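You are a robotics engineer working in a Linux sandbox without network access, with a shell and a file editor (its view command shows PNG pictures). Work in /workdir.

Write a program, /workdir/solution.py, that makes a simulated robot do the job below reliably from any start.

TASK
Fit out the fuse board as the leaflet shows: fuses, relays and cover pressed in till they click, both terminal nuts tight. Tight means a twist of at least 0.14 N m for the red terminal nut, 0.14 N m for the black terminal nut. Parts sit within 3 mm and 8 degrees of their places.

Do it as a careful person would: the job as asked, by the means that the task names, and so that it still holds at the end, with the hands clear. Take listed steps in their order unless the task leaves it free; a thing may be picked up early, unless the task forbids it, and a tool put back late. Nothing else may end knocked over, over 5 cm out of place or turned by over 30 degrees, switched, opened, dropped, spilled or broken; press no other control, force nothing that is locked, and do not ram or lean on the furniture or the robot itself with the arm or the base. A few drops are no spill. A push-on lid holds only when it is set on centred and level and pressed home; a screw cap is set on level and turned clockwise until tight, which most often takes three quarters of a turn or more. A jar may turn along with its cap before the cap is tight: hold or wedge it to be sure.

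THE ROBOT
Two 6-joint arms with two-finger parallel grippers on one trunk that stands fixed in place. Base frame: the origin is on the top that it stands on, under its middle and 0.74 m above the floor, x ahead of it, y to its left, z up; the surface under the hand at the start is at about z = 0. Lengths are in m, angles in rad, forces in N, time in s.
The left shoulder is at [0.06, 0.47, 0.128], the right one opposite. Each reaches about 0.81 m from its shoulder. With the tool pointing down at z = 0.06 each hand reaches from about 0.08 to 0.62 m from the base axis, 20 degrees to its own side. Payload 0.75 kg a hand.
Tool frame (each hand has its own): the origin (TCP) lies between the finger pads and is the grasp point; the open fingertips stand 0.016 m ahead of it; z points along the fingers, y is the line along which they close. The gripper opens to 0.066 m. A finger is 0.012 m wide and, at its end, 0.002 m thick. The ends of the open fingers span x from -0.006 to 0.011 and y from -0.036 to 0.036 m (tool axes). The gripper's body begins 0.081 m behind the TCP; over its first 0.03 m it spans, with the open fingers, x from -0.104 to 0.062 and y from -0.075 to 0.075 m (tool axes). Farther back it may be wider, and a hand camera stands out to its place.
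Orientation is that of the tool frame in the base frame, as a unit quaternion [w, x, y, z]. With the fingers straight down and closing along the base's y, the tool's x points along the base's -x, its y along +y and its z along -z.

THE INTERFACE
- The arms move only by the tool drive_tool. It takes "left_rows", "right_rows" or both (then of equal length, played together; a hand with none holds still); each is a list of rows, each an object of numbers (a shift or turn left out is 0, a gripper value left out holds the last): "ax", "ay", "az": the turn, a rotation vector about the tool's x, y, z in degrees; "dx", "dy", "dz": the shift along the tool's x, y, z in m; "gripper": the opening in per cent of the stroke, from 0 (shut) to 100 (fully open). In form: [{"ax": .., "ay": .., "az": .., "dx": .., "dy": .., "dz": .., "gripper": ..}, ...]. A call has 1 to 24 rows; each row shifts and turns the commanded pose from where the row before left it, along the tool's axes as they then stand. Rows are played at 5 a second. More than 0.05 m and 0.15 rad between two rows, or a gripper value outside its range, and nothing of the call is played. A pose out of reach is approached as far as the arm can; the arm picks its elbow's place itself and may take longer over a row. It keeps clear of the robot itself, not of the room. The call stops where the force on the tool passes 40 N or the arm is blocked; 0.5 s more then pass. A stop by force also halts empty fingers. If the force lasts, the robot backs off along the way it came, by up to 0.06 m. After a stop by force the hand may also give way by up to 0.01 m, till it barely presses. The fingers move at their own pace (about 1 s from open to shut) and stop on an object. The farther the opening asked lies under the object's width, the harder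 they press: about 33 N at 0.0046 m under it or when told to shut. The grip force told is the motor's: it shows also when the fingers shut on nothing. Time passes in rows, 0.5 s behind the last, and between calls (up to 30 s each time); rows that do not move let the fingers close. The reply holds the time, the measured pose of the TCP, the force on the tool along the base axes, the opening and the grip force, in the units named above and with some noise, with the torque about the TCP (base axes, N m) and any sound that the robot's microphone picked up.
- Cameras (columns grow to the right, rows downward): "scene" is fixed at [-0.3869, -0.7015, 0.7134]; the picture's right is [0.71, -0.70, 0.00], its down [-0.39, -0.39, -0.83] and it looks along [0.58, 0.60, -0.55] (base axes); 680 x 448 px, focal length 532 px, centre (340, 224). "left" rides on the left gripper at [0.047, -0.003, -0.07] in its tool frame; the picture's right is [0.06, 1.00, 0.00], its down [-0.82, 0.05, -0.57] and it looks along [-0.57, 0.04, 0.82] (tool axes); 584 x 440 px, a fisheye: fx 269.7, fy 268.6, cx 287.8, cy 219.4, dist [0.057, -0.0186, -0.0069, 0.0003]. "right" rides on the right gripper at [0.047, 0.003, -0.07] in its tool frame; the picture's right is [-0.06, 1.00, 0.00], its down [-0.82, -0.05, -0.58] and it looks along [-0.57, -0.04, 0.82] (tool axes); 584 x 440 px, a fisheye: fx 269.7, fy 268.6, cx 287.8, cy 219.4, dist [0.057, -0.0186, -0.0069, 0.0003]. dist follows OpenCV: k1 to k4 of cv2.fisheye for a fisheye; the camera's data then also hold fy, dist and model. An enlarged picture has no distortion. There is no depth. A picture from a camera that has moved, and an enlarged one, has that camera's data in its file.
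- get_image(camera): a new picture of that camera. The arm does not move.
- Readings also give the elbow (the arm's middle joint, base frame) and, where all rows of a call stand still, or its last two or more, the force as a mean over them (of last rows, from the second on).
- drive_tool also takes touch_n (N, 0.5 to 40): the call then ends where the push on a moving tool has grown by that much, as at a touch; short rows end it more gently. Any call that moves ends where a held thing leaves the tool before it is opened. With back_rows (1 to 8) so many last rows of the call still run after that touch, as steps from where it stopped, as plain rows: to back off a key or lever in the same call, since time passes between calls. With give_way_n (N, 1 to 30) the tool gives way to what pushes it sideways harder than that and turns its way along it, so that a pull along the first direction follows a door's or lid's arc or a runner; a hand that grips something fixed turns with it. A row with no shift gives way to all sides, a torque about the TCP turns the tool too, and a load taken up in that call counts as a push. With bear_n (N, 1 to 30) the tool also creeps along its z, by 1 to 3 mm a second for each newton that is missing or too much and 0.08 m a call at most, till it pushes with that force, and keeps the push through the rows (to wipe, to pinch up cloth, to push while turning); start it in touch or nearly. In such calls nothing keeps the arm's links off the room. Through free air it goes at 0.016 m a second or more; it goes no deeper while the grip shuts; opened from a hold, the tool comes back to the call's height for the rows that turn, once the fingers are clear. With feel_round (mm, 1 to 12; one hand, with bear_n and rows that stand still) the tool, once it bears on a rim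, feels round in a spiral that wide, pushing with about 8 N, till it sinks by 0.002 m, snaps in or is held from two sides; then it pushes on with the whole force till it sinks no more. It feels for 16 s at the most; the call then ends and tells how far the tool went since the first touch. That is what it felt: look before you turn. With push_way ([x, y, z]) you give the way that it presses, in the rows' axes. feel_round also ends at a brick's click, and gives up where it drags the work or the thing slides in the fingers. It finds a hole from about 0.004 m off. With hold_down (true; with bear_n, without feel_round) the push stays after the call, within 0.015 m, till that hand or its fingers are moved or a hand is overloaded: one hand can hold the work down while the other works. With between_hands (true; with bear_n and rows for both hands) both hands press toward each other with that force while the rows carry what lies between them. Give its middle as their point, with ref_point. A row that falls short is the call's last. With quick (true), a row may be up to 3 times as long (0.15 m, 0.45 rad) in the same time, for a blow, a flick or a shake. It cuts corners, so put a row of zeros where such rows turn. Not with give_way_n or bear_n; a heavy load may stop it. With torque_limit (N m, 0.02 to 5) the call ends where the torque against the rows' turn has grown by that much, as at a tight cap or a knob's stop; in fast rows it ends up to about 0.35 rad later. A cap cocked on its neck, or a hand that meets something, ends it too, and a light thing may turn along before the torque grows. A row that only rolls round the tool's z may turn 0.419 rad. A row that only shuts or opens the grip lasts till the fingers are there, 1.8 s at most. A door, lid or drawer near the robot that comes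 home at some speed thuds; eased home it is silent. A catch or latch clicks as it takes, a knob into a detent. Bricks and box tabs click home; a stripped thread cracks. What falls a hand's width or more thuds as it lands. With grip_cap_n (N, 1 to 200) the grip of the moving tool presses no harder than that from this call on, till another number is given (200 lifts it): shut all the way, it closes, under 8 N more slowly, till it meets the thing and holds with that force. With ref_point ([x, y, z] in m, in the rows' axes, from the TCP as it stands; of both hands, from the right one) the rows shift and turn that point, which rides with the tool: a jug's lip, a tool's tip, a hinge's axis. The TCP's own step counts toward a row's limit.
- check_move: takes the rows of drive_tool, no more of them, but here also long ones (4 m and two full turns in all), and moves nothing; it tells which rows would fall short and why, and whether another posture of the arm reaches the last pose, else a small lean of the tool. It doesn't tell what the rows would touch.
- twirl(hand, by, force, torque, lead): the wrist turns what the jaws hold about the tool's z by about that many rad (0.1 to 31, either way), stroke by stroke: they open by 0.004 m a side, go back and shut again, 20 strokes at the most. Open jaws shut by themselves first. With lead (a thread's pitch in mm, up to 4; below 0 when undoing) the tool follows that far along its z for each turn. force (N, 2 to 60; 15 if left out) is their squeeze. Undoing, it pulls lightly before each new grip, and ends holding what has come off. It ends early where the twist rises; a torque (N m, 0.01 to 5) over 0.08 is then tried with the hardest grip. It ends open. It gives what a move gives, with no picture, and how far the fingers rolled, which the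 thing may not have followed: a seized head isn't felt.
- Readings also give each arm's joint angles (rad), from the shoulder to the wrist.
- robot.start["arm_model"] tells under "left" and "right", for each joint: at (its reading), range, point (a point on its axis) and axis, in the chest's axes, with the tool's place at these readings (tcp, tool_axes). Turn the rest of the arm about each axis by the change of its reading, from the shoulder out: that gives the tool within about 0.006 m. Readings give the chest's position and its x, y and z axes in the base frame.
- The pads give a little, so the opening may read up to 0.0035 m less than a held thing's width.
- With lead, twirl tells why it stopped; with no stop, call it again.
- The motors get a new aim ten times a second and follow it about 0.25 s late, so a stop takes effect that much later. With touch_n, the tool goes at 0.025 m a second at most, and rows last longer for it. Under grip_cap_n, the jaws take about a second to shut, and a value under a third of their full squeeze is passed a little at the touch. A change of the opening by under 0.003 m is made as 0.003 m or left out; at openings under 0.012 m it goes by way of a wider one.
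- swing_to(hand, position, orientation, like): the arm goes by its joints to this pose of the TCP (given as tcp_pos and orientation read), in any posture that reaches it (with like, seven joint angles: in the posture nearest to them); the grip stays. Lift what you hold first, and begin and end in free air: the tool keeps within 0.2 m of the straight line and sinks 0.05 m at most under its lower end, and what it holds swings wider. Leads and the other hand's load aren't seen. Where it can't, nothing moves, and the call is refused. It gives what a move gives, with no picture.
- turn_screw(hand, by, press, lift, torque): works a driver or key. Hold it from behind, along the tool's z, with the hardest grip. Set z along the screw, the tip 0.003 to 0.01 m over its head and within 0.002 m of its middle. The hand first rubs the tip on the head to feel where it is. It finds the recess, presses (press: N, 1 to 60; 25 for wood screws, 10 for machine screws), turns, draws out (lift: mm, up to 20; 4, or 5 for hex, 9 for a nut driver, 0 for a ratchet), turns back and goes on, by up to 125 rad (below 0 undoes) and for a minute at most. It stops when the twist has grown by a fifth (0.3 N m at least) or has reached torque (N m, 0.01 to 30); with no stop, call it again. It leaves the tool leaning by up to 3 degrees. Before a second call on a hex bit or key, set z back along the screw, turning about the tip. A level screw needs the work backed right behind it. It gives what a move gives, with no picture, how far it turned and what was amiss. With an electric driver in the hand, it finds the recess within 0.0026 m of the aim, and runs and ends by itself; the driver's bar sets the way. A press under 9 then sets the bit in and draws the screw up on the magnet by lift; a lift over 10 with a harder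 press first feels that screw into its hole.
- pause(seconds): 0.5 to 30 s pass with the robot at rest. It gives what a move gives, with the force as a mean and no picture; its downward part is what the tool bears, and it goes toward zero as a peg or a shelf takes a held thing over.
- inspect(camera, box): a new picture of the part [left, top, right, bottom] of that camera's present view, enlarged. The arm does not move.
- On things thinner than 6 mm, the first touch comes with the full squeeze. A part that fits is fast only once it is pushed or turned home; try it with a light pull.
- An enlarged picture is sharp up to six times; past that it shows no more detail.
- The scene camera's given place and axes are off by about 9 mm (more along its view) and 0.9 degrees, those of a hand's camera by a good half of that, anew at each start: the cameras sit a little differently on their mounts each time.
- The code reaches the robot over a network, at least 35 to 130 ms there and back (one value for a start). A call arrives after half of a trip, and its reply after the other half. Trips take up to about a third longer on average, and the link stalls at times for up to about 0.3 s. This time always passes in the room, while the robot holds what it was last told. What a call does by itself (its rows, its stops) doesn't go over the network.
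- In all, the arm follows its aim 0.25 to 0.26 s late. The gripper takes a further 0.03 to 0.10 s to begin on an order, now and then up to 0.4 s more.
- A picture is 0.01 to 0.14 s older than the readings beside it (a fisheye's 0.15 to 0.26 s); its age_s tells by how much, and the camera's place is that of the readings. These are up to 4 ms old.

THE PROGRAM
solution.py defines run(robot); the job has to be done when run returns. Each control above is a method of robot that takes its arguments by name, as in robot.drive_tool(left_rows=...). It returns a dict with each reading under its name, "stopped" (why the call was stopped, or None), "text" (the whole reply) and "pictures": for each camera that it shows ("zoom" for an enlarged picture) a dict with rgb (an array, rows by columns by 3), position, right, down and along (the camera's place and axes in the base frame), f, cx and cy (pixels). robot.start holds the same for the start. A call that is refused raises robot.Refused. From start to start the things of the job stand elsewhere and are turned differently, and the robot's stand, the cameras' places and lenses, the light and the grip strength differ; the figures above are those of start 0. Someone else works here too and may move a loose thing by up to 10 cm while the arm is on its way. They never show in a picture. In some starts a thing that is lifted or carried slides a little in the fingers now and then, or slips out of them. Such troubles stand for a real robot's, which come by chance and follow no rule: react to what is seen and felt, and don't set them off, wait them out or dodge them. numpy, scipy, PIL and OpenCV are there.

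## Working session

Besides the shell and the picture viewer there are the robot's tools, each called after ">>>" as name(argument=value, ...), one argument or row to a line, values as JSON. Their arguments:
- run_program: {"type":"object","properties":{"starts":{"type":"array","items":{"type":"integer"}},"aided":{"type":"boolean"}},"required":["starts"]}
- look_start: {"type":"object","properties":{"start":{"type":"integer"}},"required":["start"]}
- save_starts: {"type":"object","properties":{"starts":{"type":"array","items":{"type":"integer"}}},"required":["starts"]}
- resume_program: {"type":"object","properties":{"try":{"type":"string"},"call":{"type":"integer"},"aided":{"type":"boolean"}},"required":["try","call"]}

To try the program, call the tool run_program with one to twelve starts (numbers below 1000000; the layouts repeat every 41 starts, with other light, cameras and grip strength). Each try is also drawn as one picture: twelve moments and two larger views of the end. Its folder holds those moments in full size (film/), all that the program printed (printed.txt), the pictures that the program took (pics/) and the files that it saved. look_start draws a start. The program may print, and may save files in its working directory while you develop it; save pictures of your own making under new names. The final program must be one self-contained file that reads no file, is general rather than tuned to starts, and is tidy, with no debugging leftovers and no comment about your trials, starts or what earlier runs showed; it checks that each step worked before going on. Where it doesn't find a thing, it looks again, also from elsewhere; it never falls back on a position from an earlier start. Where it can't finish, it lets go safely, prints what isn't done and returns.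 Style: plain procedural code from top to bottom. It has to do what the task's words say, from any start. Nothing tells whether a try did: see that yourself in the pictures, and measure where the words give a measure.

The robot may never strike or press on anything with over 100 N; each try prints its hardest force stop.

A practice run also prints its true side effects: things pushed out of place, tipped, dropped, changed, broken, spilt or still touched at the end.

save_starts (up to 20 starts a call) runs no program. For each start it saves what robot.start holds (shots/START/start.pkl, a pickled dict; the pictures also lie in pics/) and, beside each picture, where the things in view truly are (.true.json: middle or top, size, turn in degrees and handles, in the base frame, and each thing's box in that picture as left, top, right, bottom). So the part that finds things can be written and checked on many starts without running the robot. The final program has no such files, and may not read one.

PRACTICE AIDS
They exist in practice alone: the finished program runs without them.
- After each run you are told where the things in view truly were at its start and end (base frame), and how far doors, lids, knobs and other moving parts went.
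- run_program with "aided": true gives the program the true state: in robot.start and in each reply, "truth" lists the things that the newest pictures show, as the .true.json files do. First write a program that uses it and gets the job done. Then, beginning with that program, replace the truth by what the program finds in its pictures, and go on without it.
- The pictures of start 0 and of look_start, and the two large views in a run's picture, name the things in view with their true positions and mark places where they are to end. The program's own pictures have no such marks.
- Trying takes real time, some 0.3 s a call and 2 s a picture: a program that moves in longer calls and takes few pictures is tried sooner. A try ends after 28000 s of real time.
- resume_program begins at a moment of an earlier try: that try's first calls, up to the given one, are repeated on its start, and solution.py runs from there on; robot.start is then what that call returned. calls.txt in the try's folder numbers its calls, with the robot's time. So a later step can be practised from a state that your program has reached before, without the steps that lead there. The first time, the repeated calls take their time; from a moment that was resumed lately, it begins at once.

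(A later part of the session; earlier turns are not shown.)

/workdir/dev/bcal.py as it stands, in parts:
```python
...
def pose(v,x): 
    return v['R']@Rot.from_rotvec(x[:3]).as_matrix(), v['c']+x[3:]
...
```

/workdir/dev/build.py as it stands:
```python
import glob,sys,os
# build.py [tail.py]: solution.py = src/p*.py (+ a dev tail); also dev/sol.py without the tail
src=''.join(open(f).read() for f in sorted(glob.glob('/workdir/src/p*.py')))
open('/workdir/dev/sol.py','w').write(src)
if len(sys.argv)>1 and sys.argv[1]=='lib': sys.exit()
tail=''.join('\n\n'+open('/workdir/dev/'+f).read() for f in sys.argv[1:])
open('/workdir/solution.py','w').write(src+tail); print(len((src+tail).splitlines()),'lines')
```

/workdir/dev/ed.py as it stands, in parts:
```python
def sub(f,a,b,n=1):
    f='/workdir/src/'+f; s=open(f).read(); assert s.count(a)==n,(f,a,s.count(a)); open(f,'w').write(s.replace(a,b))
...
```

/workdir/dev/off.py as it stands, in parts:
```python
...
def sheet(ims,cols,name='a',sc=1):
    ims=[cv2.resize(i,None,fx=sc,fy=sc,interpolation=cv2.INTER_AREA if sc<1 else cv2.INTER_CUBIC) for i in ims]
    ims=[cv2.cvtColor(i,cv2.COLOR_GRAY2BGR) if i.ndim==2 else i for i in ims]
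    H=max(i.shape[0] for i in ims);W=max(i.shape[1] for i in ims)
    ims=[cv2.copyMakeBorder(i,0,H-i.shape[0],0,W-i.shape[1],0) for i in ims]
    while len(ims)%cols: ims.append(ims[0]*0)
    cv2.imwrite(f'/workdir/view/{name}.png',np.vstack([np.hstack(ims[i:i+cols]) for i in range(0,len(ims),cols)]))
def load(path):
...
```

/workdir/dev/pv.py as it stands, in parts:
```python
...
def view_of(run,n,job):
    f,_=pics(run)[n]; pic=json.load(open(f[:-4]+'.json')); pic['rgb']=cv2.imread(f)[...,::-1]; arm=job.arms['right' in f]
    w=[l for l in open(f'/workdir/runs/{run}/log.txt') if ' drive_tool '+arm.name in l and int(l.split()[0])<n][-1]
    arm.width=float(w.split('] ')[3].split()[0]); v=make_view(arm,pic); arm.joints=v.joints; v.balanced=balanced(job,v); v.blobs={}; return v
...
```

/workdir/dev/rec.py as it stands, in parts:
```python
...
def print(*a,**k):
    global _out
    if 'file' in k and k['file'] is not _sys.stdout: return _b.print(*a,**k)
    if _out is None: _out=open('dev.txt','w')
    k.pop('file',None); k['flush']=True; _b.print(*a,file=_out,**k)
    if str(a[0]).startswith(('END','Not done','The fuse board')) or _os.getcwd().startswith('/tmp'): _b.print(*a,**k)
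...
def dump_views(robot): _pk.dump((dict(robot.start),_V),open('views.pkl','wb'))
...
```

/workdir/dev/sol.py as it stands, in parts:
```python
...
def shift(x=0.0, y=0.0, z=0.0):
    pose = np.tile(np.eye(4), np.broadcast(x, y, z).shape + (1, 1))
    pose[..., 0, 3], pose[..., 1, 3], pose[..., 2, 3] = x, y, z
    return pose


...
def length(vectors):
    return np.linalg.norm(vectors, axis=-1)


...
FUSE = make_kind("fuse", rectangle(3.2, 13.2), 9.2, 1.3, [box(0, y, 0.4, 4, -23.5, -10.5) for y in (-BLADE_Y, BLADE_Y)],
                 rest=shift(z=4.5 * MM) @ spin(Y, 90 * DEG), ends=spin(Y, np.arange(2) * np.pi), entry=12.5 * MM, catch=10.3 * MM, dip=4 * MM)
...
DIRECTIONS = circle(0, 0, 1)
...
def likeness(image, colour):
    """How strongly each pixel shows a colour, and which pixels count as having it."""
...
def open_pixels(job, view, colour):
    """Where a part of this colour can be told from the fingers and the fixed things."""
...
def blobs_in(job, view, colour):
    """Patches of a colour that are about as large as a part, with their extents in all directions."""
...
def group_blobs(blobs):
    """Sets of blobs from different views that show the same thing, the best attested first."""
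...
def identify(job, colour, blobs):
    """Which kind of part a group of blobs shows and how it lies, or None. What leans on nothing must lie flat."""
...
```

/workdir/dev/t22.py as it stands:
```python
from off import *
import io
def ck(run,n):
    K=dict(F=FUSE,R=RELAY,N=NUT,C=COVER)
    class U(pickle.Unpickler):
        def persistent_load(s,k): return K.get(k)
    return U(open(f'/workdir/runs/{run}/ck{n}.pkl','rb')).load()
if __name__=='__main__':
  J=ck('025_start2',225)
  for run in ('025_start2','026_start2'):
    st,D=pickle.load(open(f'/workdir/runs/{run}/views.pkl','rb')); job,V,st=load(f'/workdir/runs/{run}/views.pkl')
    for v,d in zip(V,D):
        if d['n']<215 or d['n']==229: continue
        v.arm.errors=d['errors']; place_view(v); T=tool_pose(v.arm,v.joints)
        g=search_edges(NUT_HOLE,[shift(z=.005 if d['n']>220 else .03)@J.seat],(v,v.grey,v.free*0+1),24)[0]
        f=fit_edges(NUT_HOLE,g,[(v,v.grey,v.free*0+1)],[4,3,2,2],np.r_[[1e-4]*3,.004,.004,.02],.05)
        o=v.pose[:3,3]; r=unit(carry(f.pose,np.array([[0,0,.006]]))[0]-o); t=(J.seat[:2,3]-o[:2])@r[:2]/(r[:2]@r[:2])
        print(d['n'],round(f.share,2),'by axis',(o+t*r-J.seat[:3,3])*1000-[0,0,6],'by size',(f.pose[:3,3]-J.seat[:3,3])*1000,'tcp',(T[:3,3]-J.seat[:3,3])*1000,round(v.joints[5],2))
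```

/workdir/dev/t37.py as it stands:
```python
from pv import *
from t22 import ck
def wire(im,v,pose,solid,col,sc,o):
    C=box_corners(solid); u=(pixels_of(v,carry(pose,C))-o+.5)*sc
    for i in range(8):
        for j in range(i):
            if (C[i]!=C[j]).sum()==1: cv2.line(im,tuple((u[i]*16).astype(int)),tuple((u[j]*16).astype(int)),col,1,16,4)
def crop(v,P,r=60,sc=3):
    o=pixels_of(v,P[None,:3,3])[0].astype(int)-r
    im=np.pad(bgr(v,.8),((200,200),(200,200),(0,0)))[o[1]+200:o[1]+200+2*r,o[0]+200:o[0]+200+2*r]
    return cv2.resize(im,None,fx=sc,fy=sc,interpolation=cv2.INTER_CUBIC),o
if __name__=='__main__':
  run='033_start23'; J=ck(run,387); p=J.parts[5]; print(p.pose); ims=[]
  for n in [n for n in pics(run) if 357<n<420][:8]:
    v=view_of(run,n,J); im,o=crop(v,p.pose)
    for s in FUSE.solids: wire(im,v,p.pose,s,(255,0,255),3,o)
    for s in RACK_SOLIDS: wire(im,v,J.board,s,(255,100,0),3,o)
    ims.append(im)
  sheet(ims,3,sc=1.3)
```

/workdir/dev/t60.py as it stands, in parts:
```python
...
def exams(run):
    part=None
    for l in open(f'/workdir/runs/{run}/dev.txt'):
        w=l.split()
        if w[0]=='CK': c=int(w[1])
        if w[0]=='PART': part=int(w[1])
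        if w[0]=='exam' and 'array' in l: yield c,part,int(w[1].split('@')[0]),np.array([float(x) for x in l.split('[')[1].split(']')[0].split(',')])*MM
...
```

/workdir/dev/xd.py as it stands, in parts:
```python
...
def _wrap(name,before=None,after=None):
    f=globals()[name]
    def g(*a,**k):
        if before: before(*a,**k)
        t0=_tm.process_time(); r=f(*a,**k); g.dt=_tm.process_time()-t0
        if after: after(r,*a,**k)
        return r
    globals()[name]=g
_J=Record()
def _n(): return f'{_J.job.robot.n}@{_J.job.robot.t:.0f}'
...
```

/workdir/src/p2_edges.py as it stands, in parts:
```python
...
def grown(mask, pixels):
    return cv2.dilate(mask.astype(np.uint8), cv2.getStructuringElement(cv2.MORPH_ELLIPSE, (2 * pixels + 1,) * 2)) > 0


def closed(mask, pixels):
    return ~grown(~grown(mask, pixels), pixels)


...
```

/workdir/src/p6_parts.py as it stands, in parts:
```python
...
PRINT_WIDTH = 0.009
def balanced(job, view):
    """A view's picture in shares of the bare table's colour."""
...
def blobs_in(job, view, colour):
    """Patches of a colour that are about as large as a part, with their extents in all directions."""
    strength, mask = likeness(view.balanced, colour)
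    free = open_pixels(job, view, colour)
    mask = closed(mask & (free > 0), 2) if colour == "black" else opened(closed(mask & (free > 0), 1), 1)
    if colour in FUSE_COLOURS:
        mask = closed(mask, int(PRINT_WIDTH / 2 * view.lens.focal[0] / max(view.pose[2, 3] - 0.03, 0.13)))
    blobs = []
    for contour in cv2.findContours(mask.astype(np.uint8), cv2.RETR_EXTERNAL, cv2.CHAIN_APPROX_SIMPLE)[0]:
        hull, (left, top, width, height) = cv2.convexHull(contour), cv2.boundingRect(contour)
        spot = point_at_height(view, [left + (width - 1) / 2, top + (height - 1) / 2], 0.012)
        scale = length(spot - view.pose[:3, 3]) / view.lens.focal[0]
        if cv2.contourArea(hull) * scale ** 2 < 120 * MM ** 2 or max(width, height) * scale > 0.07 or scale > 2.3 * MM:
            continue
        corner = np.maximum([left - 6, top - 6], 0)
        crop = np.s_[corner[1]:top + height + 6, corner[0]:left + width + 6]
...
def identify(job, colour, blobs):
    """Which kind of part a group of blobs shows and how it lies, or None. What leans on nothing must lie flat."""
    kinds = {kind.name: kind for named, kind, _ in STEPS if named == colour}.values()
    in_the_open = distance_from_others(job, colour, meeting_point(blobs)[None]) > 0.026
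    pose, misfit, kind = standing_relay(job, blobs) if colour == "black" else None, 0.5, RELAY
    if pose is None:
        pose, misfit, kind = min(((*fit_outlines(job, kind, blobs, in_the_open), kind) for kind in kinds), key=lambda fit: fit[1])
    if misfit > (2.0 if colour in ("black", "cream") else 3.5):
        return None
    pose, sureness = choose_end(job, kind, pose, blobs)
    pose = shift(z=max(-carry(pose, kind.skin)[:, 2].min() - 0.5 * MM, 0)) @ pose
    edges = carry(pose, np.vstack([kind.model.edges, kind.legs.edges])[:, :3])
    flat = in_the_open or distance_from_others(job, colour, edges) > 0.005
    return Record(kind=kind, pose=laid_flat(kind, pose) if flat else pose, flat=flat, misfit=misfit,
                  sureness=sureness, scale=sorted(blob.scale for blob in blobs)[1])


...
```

```bash
cd /workdir/dev; cat t60.py; cat t59.py; cat rec.py; cat xd.py; cat brief.py
```

```text
"""old vs new identification on the examine views"""
from t37 import *
import sol_old,re
def exams(run):
    part=None
    for l in open(f'/workdir/runs/{run}/dev.txt'):
        w=l.split()
        if w[0]=='CK': c=int(w[1])
        if w[0]=='PART': part=int(w[1])
        if w[0]=='exam' and 'array' in l: yield c,part,int(w[1].split('@')[0]),np.array([float(x) for x in l.split('[')[1].split(']')[0].split(',')])*MM
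if __name__=='__main__':
  for run in sys.argv[1:]:
    st,D=pickle.load(open(f'/workdir/runs/{run}/views.pkl','rb')); D={d['n']:d for d in D}
    for c,i,n,pos in exams(run):
        J=ck(run,c); p=J.parts[i]
        if p.colour in('black','cream','clear'): continue
        ns=[m for m in D if c<m<=n and D[m]['tag']=='glance'][-2:]
        for m in ns: J.arms[D[m]['arm']=='right'].errors=D[m]['errors']
        V=[view_of(run,m,J) for m in ns]; out=[]
        for f in (sol_old.blobs_in,blobs_in):
            B=[b for v in V for b in f(J,v,p.colour) if length(np.cross(b.ray,pos-b.spot))<.02]; G=group_blobs(B)
            r=identify(J,p.colour,G[0]) if G else None
            out.append(r)
        if out[0] and out[1]:
            d,a=length(out[0].pose[:3,3]-out[1].pose[:3,3]),np.arccos(np.clip(out[0].pose[:3,2]@out[1].pose[:3,2],-1,1))
            if d>.3*MM or a>2*DEG or abs(out[0].misfit-out[1].misfit)>.05: print(run,n,p.colour,round(d/MM,1),round(a/DEG),[round(float(o.misfit),2) for o in out])
        else: print(run,n,p.colour,out[0] is None,out[1] is None)
from t37 import *
run='039_start26'; J=ck(run,326); ims=[]; P=J.board@shift(*np.array(J.parts[3].seat)*MM); print(P[:3,3])
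for n in [328,330,420,338]:
    v=view_of(run,n,J); im,o=crop(v,P,50,4)
    for b in blobs_in(J,v,'green'):
        for d,e,w in zip(DIRECTIONS,b.extents,b.whole):
            c=(d*(e-d@o)+.5)*4; t=d[::-1]*[1,-1]*600
            if w and length(b.spot-P[:3,3])<.06: cv2.line(im,tuple((c+t).astype(int)),tuple((c-t).astype(int)),(0,255,255),1)
    s,m=likeness(v.balanced,'green'); fr=open_pixels(J,v,'green')
    v2=Record(**{**vars(v),'rgb':np.dstack([fr*120,m*255,np.clip(s,0,1)*255]).astype(np.float32)}); ims+=[im,crop(v2,P,50,4)[0]]
sheet(ims,4)
import pickle as _pk, time as _tm, os as _os, sys as _sys
np.set_printoptions(precision=2,suppress=True,linewidth=200,legacy="1.25")
_KINDS=dict(F=FUSE,R=RELAY,N=NUT,C=COVER); _V=[]
import builtins as _b
_out=None
def print(*a,**k):
    global _out
    if 'file' in k and k['file'] is not _sys.stdout: return _b.print(*a,**k)
    if _out is None: _out=open('dev.txt','w')
    k.pop('file',None); k['flush']=True; _b.print(*a,file=_out,**k)
    if str(a[0]).startswith(('END','Not done','The fuse board')) or _os.getcwd().startswith('/tmp'): _b.print(*a,**k)
class Rec:
    """dev: logs every call and reply"""
    def __init__(s,robot,n=0): s._r=robot; s.start=robot.start; s.Refused=robot.Refused; s.t=0; s.n=n; s.f=open('log.txt','w'); s.zooms=[]
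    def __getattr__(s,n):
        f=getattr(s._r,n)
        def g(**kw):
            s.n+=1; r=f(**kw); s.t=r.get('t',s.t)
            h='right' if 'right_rows' in kw or 'right' in (kw.get('hand'),kw.get('camera')) else 'left'
            fr=_sys._getframe(1); who=[]
            while fr and len(who)<6: who.append(fr.f_code.co_name); fr=fr.f_back
            odd=[l for l in r['text'].split('\n') if not l.startswith(('t:','left_','right_','left joints','right joints','chest','stops so'))] if n!='get_image' else ''
            if n=='check_move': odd=r['text'][:150]
            print(s.n,s.t,n,h,'<'.join(w for w in who if w not in('drive','follow','<module>')),{k:(len(v) if 'rows' in k else v) for k,v in kw.items()},*[r.get(h+k,'') for k in('_tcp_pos','_wrist_force','_wrist_torque','_grip_width')],odd,file=s.f,flush=True)
            return r
        return g
def pack(v): return dict(arm=v.arm.name,joints=v.joints,width=v.width,lens=v.lens)
_look=look
def look(arm):
    v=_look(arm); _V.append(dict(pack(v),n=arm.robot.n,tag=_sys._getframe(1).f_code.co_name,errors=arm.errors.copy(),held=arm.held and (arm.held.colour,arm.held.kind.name),in_hand=arm.in_hand)); return v
def tw(p): return to_twist(p)*np.repeat([57.3,1000],3)
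def dump_views(robot): _pk.dump((dict(robot.start),_V),open('views.pkl','wb'))
class _P(_pk.Pickler):
    def persistent_id(s,o):
        if isinstance(o,Rec): return 'robot'
        if isinstance(o,Record):
            if hasattr(o,'rgb'): return 'view'
            for k,v in _KINDS.items():
                if o is v: return k
def checkpoint(job,note=''):
    n=job.arms[0].robot.n; _P(open(f'ck{n}.pkl','wb')).dump(job); print('CK',n,note)
def restore(robot,run,n):
    robot=Rec(robot,n)
    class U(_pk.Unpickler):
        def persistent_load(s,k): return robot if k=='robot' else None if k=='view' else _KINDS[k]
    return robot,U(open(f'/workdir/runs/{run}/ck{n}.pkl','rb')).load()
import traceback as _tb
def _wrap(name,before=None,after=None):
    f=globals()[name]
    def g(*a,**k):
        if before: before(*a,**k)
        t0=_tm.process_time(); r=f(*a,**k); g.dt=_tm.process_time()-t0
        if after: after(r,*a,**k)
        return r
    globals()[name]=g
_J=Record()
def _n(): return f'{_J.job.robot.n}@{_J.job.robot.t:.0f}'
def _st(arm,k):
    if getattr(_J,'seen',None) is not None: print('   ',k,_n(),tw(inverse(_J.seen@spin(Z,0))@tool_pose(arm)@arm.in_hand),latched(arm),str(arm.stopped)[:60] if arm.stopped else '')
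_wrap('make_job',None,lambda r,*a:setattr(_J,'job',r))
_wrap('fit_part',lambda job,p:(checkpoint(job),print('PART',job.parts.index(p) if 0 else [q is p for q in job.parts].index(True),p.colour,p.kind.name,_n())))
_wrap('examine',None,lambda r,job,p:print('  exam',_n(),None if p.pose is None else (p.pose[:3,3]*1000,'zaxis',p.pose[:3,2],'sure',round(p.sureness,2),'flat',p.flat)))
_wrap('search',None,lambda r,job,w,v,c=None:print('  search',_n(),len(_V),'missing',[p.colour+p.kind.name for p in job.parts if p.pose is None]))
_wrap('plan_setting_down',None,lambda r,job,p:print('  stage',r and tw(r.goal),'cpu %.0f'%plan_setting_down.dt))
_wrap('pick_up',lambda job,pl:print('  pick',_n(),pl.arm.name,'cost %.1f'%pl.cost,tw(pl.grip),round(pl.opening,3)),lambda r,job,pl:print('    refit',tw(inverse(pl.start)@pl.part.pose),'w',pl.arm.width))
_wrap('measure_in_hand',lambda job,arm,v:setattr(_J,'h',arm.in_hand),lambda r,job,arm,v:print('    inhand',_n(),r and round(r.share,2),tw(inverse(_J.h)@arm.in_hand)))
_wrap('line_up',None,lambda r,job,arm,seat,h,t=None:(setattr(_J,'seen',r),t and (print('    board',(r-seat)[:3,3]*1000),_st(arm,'lined'))))
_wrap('creep',None,lambda r,arm,g:_sys._getframe(2).f_code.co_name=='put_in' and _st(arm,'crept'))
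_wrap('feel_round',None,lambda r,arm:_st(arm,'felt'))
_wrap('press_home',None,lambda r,arm,d,f:arm.held and _st(arm,'pressed'))
_wrap('press_with_fingertips',None,lambda r,job,p:print('TIPS',_n(),r))
_wrap('twist_home',None,lambda r,arm:print('    twist',_n(),r))
_wrap('free_hands',lambda job:(print('  RECOVER',_n())))
_run=run
def run(robot):
    robot=Rec(robot)
    try: _run(robot)
    finally:
        dump_views(robot); L=open('log.txt').read()
        print('END t',robot.t,'calls',robot.n,'pics',len(_V),{k:L.count(k) for k in('thud','pop','crack','left the tool','snap')},'setbacks',open('dev.txt').read().count('Setback'),'MB',__import__('resource').getrusage(0).ru_maxrss//1024,'cpu %.0f'%_tm.process_time())
import sys,re
for d in sys.argv[1:]:
    print('==',d)
    import os
    for l in open(f'/workdir/runs/{d}/'+('dev.txt' if os.path.exists(f'/workdir/runs/{d}/dev.txt') else 'printed.txt')):
        l=l.rstrip(); w=l.split()
        if not w: continue
        if w[0]=='PART': print('\n'+' '.join(w[1:]),end=' ')
        elif w[0]=='stage': print('stage(cpu%s)'%w[-1],end=' ')
        elif w[0]=='pick': print(w[2][0]+w[4],end=' ')
        elif w[0]=='felt': print('felt',end=' ')
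        elif w[0]=='twist': print('twist',w[-1],end=' ')
        elif w[0]=='search': print('search',l.split('missing')[1],end=' ')
        elif w[0]=='inhand':
            v=[float(x) for x in l.split('[')[1].split(']')[0].split()]
            if abs(v[1])>3 or max(map(abs,v[3:]))>2.5: print('SLID',w[1],w[2],[round(x) for x in v],end=' ')
        elif w[0] not in('CK','exam','refit','board','lined','crept','pressed','RECOVER'): print('\n   ',l[:170],end=' ')
    print()
```

```bash
cd /workdir/dev; cat t37.py | head -40; cat > t61.py <<'E'
from t60 import *
run='039_start20'
st,D=pickle.load(open(f'/workdir/runs/{run}/views.pkl','rb')); D={d['n']:d for d in D}
ims=[]
for c,i,n,pos in exams(run):
    if n!=217: continue
    J=ck(run,c); p=J.parts[i]
    ns=[m for m in D if c<m<=n and D[m]['tag']=='glance'][-2:]
    for m in ns: J.arms[D[m]['arm']=='right'].errors=D[m]['errors']
    for m in ns:
        v=view_of(run,m,J); P=shift(*pos); im,o=crop(v,P,50,4)
        for f,col in ((sol_old.blobs_in,(255,0,255)),(blobs_in,(0,255,255))):
          for b in f(J,v,p.colour):
            for d,e,w in zip(DIRECTIONS,b.extents,b.whole):
                cc=(d*(e-d@o)+.5)*4; t=d[::-1]*[1,-1]*30
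                cc=cc+ (np.array([200,200])-cc)@(d[::-1]*[1,-1])*(d[::-1]*[1,-1])
                if w and length(b.spot-pos)<.06: cv2.line(im,tuple((cc+t).astype(int)),tuple((cc-t).astype(int)),col,1)
        s,mk=likeness(v.balanced,p.colour); fr=open_pixels(J,v,p.colour)
        v2=Record(**{**vars(v),'rgb':np.dstack([fr*120,mk*255,np.clip(s,0,1)*255]).astype(np.float32)}); ims+=[im,crop(v2,P,50,4)[0]]
sheet(ims,4)
E
python3 build.py lib; python3 t61.py
```

```text
from pv import *
from t22 import ck
def wire(im,v,pose,solid,col,sc,o):
    C=box_corners(solid); u=(pixels_of(v,carry(pose,C))-o+.5)*sc
    for i in range(8):
        for j in range(i):
            if (C[i]!=C[j]).sum()==1: cv2.line(im,tuple((u[i]*16).astype(int)),tuple((u[j]*16).astype(int)),col,1,16,4)
def crop(v,P,r=60,sc=3):
    o=pixels_of(v,P[None,:3,3])[0].astype(int)-r
    im=np.pad(bgr(v,.8),((200,200),(200,200),(0,0)))[o[1]+200:o[1]+200+2*r,o[0]+200:o[0]+200+2*r]
    return cv2.resize(im,None,fx=sc,fy=sc,interpolation=cv2.INTER_CUBIC),o
if __name__=='__main__':
  run='033_start23'; J=ck(run,387); p=J.parts[5]; print(p.pose); ims=[]
  for n in [n for n in pics(run) if 357<n<420][:8]:
    v=view_of(run,n,J); im,o=crop(v,p.pose)
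    for s in FUSE.solids: wire(im,v,p.pose,s,(255,0,255),3,o)
    for s in RACK_SOLIDS: wire(im,v,J.board,s,(255,100,0),3,o)
    ims.append(im)
  sheet(ims,3,sc=1.3)
```

View /workdir/view/a.png

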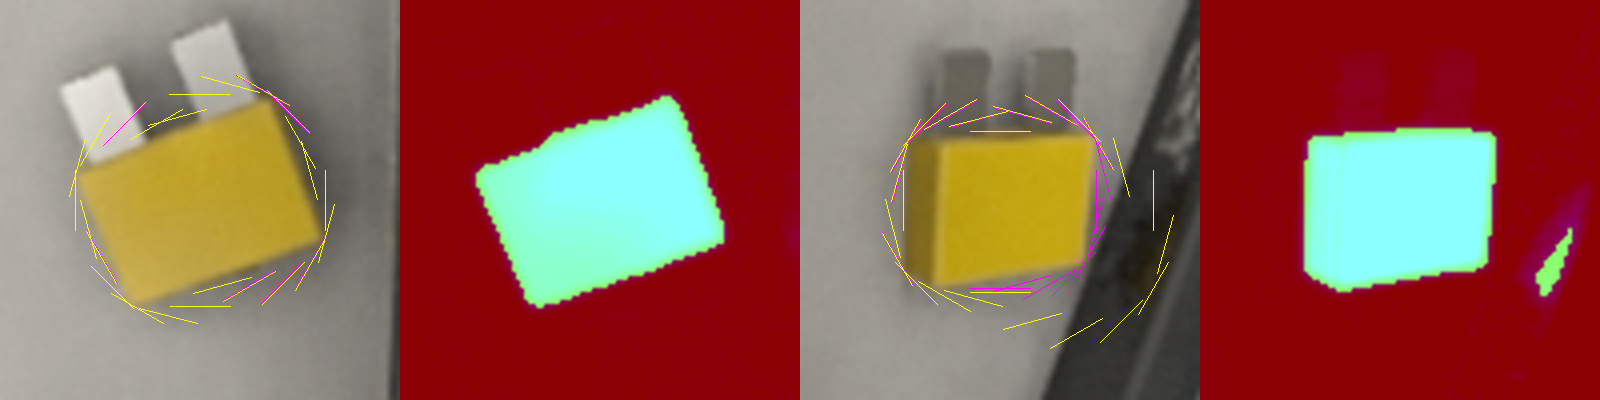

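```bash
cd /workdir/dev; python3 - <<'E'
from ed import *
sub('p6_parts.py','''        mask = closed(mask, int(PRINT_WIDTH / 2 * view.lens.focal[0] / max(view.pose[2, 3] - 0.03, 0.13)))
''','''        bridged = closed(mask, int(PRINT_WIDTH / 2 * view.lens.focal[0] / max(view.pose[2, 3] - 0.03, 0.13)))
        mask |= bridged & grown(view.balanced.min(2) > 0.55, 2)
''')
E
python3 build.py lib; python3 t59.py; timeout 550 python3 t60.py 039_start20 039_start26 039_start25 039_start24 039_start18
```

```text
[0.39 0.01 0.05]
039_start20 559 orange 0.1 0 [0.25, 0.2]
039_start26 254 green 0.1 0 [0.46, 0.39]
039_start26 285 green 0.0 0 [0.34, 0.28]
039_start26 330 green 6.9 136 [0.88, 0.74]
039_start26 344 green 0.1 1 [0.86, 0.92]
039_start26 383 green 0.0 0 [0.36, 0.26]
039_start26 420 green 7.1 134 [0.89, 0.87]
039_start26 612 green 0.0 0 [0.41, 0.32]
039_start26 677 yellow 0.0 0 [0.22, 0.16]
039_start25 249 green 0.0 0 [0.48, 0.42]
039_start25 271 green 0.1 2 [0.27, 0.15]
039_start24 143 green 0.1 0 [0.36, 0.28]
039_start24 218 green 0.0 0 [0.42, 0.36]
039_start18 42 blue 0.0 0 [0.28, 0.23]
039_start18 207 green 0.0 0 [0.51, 0.41]
039_start18 293 green 3.6 143 [2.18, 1.95]
039_start18 435 green 0.1 2 [0.4, 0.36]
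039_start18 544 green 0.0 0 [0.38, 0.31]
```

View /workdir/view/a.png

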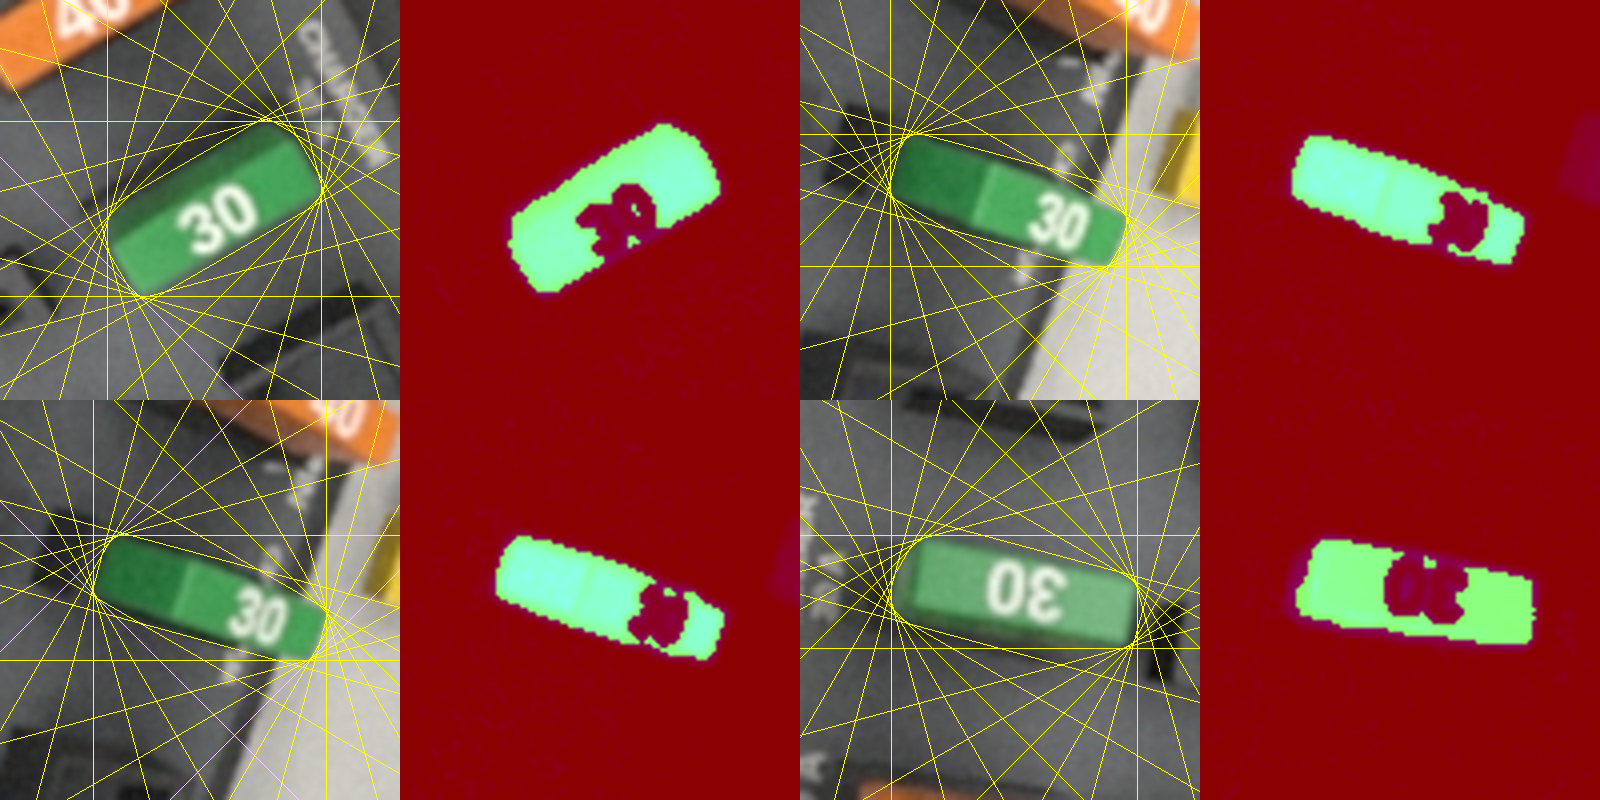

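```bash
cd /workdir/dev; cat > t62.py <<'E'
from t60 import *
ims=[]
for run,N in (('039_start26',330),('039_start26',420),('039_start18',293)):
  st,D=pickle.load(open(f'/workdir/runs/{run}/views.pkl','rb')); D={d['n']:d for d in D}
  for c,i,n,pos in exams(run):
    if n!=N: continue
    J=ck(run,c); p=J.parts[i]
    ns=[m for m in D if c<m<=n and D[m]['tag']=='glance'][-2:]
    for m in ns: J.arms[D[m]['arm']=='right'].errors=D[m]['errors']
    V=[view_of(run,m,J) for m in ns]
    B=[b for v in V for b in blobs_in(J,v,p.colour) if length(np.cross(b.ray,pos-b.spot))<.02]; G=group_blobs(B)
    r=identify(J,p.colour,G[0]); print(run,n,r.pose[:3,3]*1000,r.pose[:3,2],r.misfit,r.flat,r.sureness)
    for v in V:
        im,o=crop(v,r.pose,50,4)
        for s in FUSE.solids: wire(im,v,r.pose,s,(255,0,255),4,o)
        ims.append(im)
sheet(ims,4)
E
python3 t62.py; grep -n -A12 "exam 293" ../runs/039_start18/dev.txt
```

```text
039_start26 330 [394.76  10.87  49.28] [-0.04 -0.14  0.99] 0.7354548389047946 False 0.004477768970038695
039_start26 420 [394.78  10.65  47.98] [-0.05 -0.11  0.99] 0.863978140180012 False 0.005062636225150815
039_start18 293 [196.87 149.71  14.5 ] [ 0.46  0.89 -0.  ] 1.949378982360261 True 0.05465024727409784
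52:  exam 293@315 (array([193.58, 148.35,  14.5 ]), 'zaxis', array([ 0.17, -0.99, -0.  ]), 'sure', 0.05, 'flat', True)
53-  stage [ -37.68  104.27 -104.27  225.    175.     14.5 ] cpu 10
54-  pick 369@315 left cost 1.6 [-65.59  81.88  52.16  -1.63  -5.73   2.53] 0.021
55-Setback with the green fuse: it is not where it was.
56-  RECOVER 373@337
57-CK 373 
58-PART 3 green fuse 373@337
59-  exam 377@343 (array([200.06, 148.95,   4.5 ]), 'zaxis', array([0.5 , 0.87, 0.  ]), 'sure', 0.16, 'flat', True)
60-  stage [-46.73  80.93  46.73 225.   175.     4.5 ] cpu 8
61-  pick 412@343 left cost 3.2 [  0.    90.01   0.   -13.3    0.     7.5 ] 0.041
62-    inhand 421@368 1.0 [ 0.02 -0.02 -0.25 -0.99  0.   -0.9 ]
63-    refit [ 0.25 -0.    0.01  1.71  0.44  1.06] w 0.0277
64-    inhand 423@370 1.0 [ 0.14 -0.01 -0.13  0.05  0.01  0.04]
```

View /workdir/view/a.png

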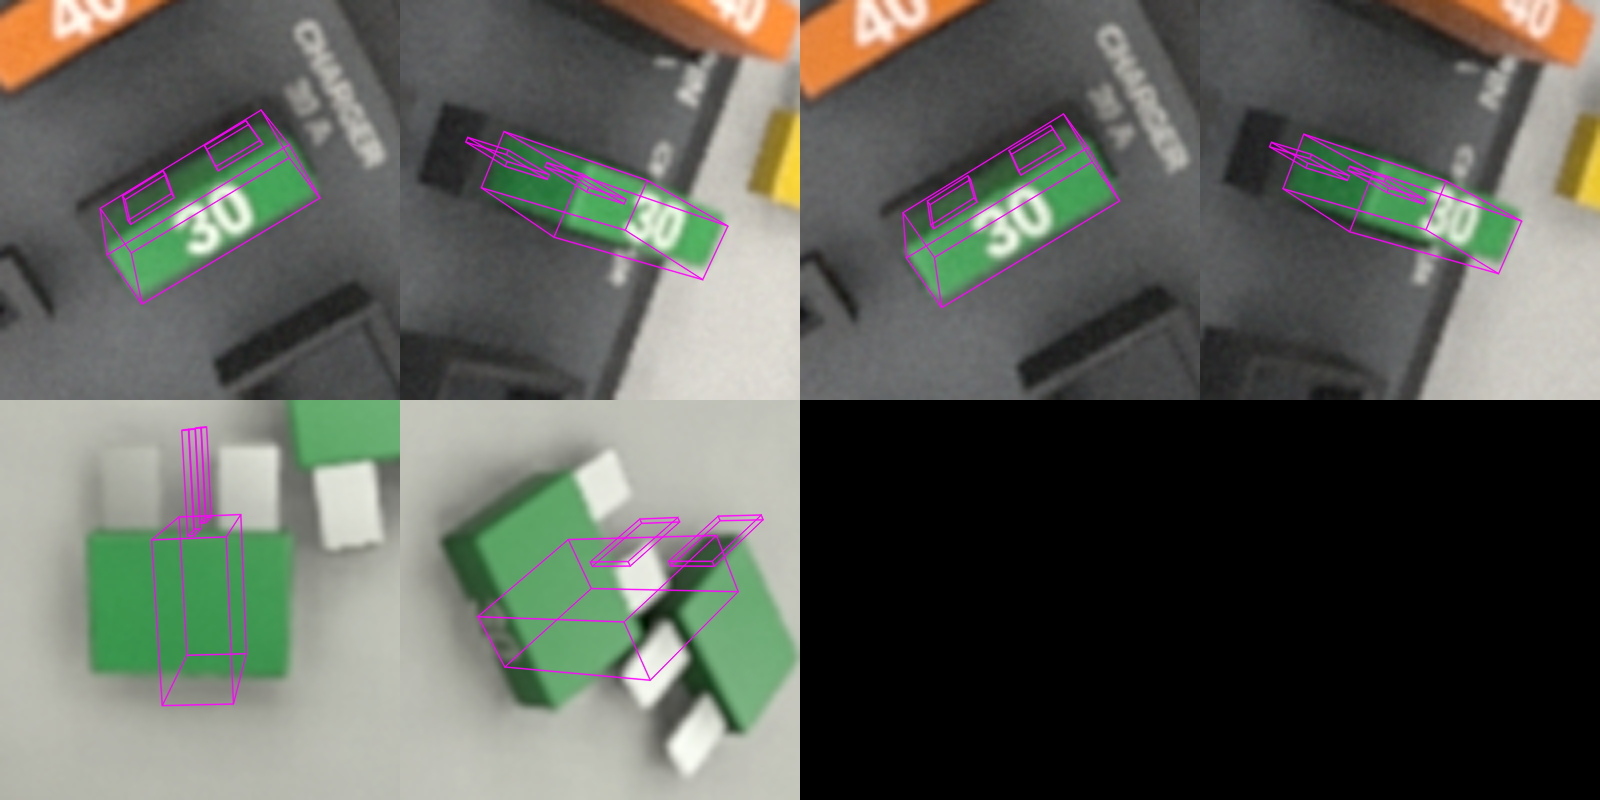

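```bash
cd /workdir/dev; python3 - <<'E'
from ed import *
sub('p6_parts.py','''                  sureness=sureness, scale=sorted(blob.scale for blob in blobs)[1])''','''                  sureness=sureness * (misfit < 1.4), scale=sorted(blob.scale for blob in blobs)[1])''')
E
python3 - <<'E'
s=open('/workdir/dev/xd.py').read()
s=s.replace("_wrap('press_with_fingertips',None,lambda r,job,p:print('TIPS',_n(),r))","_wrap('press_with_fingertips',None,lambda r,job,p:print('TIPS',_n(),p.fitted))")
s=s.replace("_run=run\n",'''_M=[]
def _d0(arm,aims,*a,**k): _J.d=dict(arm=arm.name,j0=arm.joints.copy(),aim0=arm.aim.copy(),aims=np.array(aims),who=[_sys._getframe(i).f_code.co_name for i in range(2,6)],held=arm.held is not None,errors=arm.errors.copy())
_wrap('drive',_d0,lambda r,arm,*a,**k:_M.append(dict(_J.d,n=arm.robot.n,j1=arm.joints.copy(),ok=r,bearing=arm.bearing)))
_run=run
''')
s=s.replace("dump_views(robot);","dump_views(robot); _pk.dump(_M,open('moves.pkl','wb'));")
open('/workdir/dev/xd.py','w').write(s)
E
python3 build.py rec.py xd.py; rm -rf /tmp/src_2100; cp -r ../src /tmp/src_2100; timeout 400 python3 -u mock.py 27 | tail -5
```

```text
1994 lines
    lined 646@864 [ 0.   0.  -0.  -0.   0.   8.5] 10 
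    crept 647@865 [-0. -0.  0. -0.  0.  0.] 11 
The fuse board is fitted out.
END t 873.0000000000502 calls 651 pics 108 {'thud': 0, 'pop': 0, 'crack': 0, 'left the tool': 0, 'snap': 11} setbacks 0 MB 321 cpu 90
== start 27 seated 13 calls 400 pics 108 t 873 real 89 MB 321 checks 143
```

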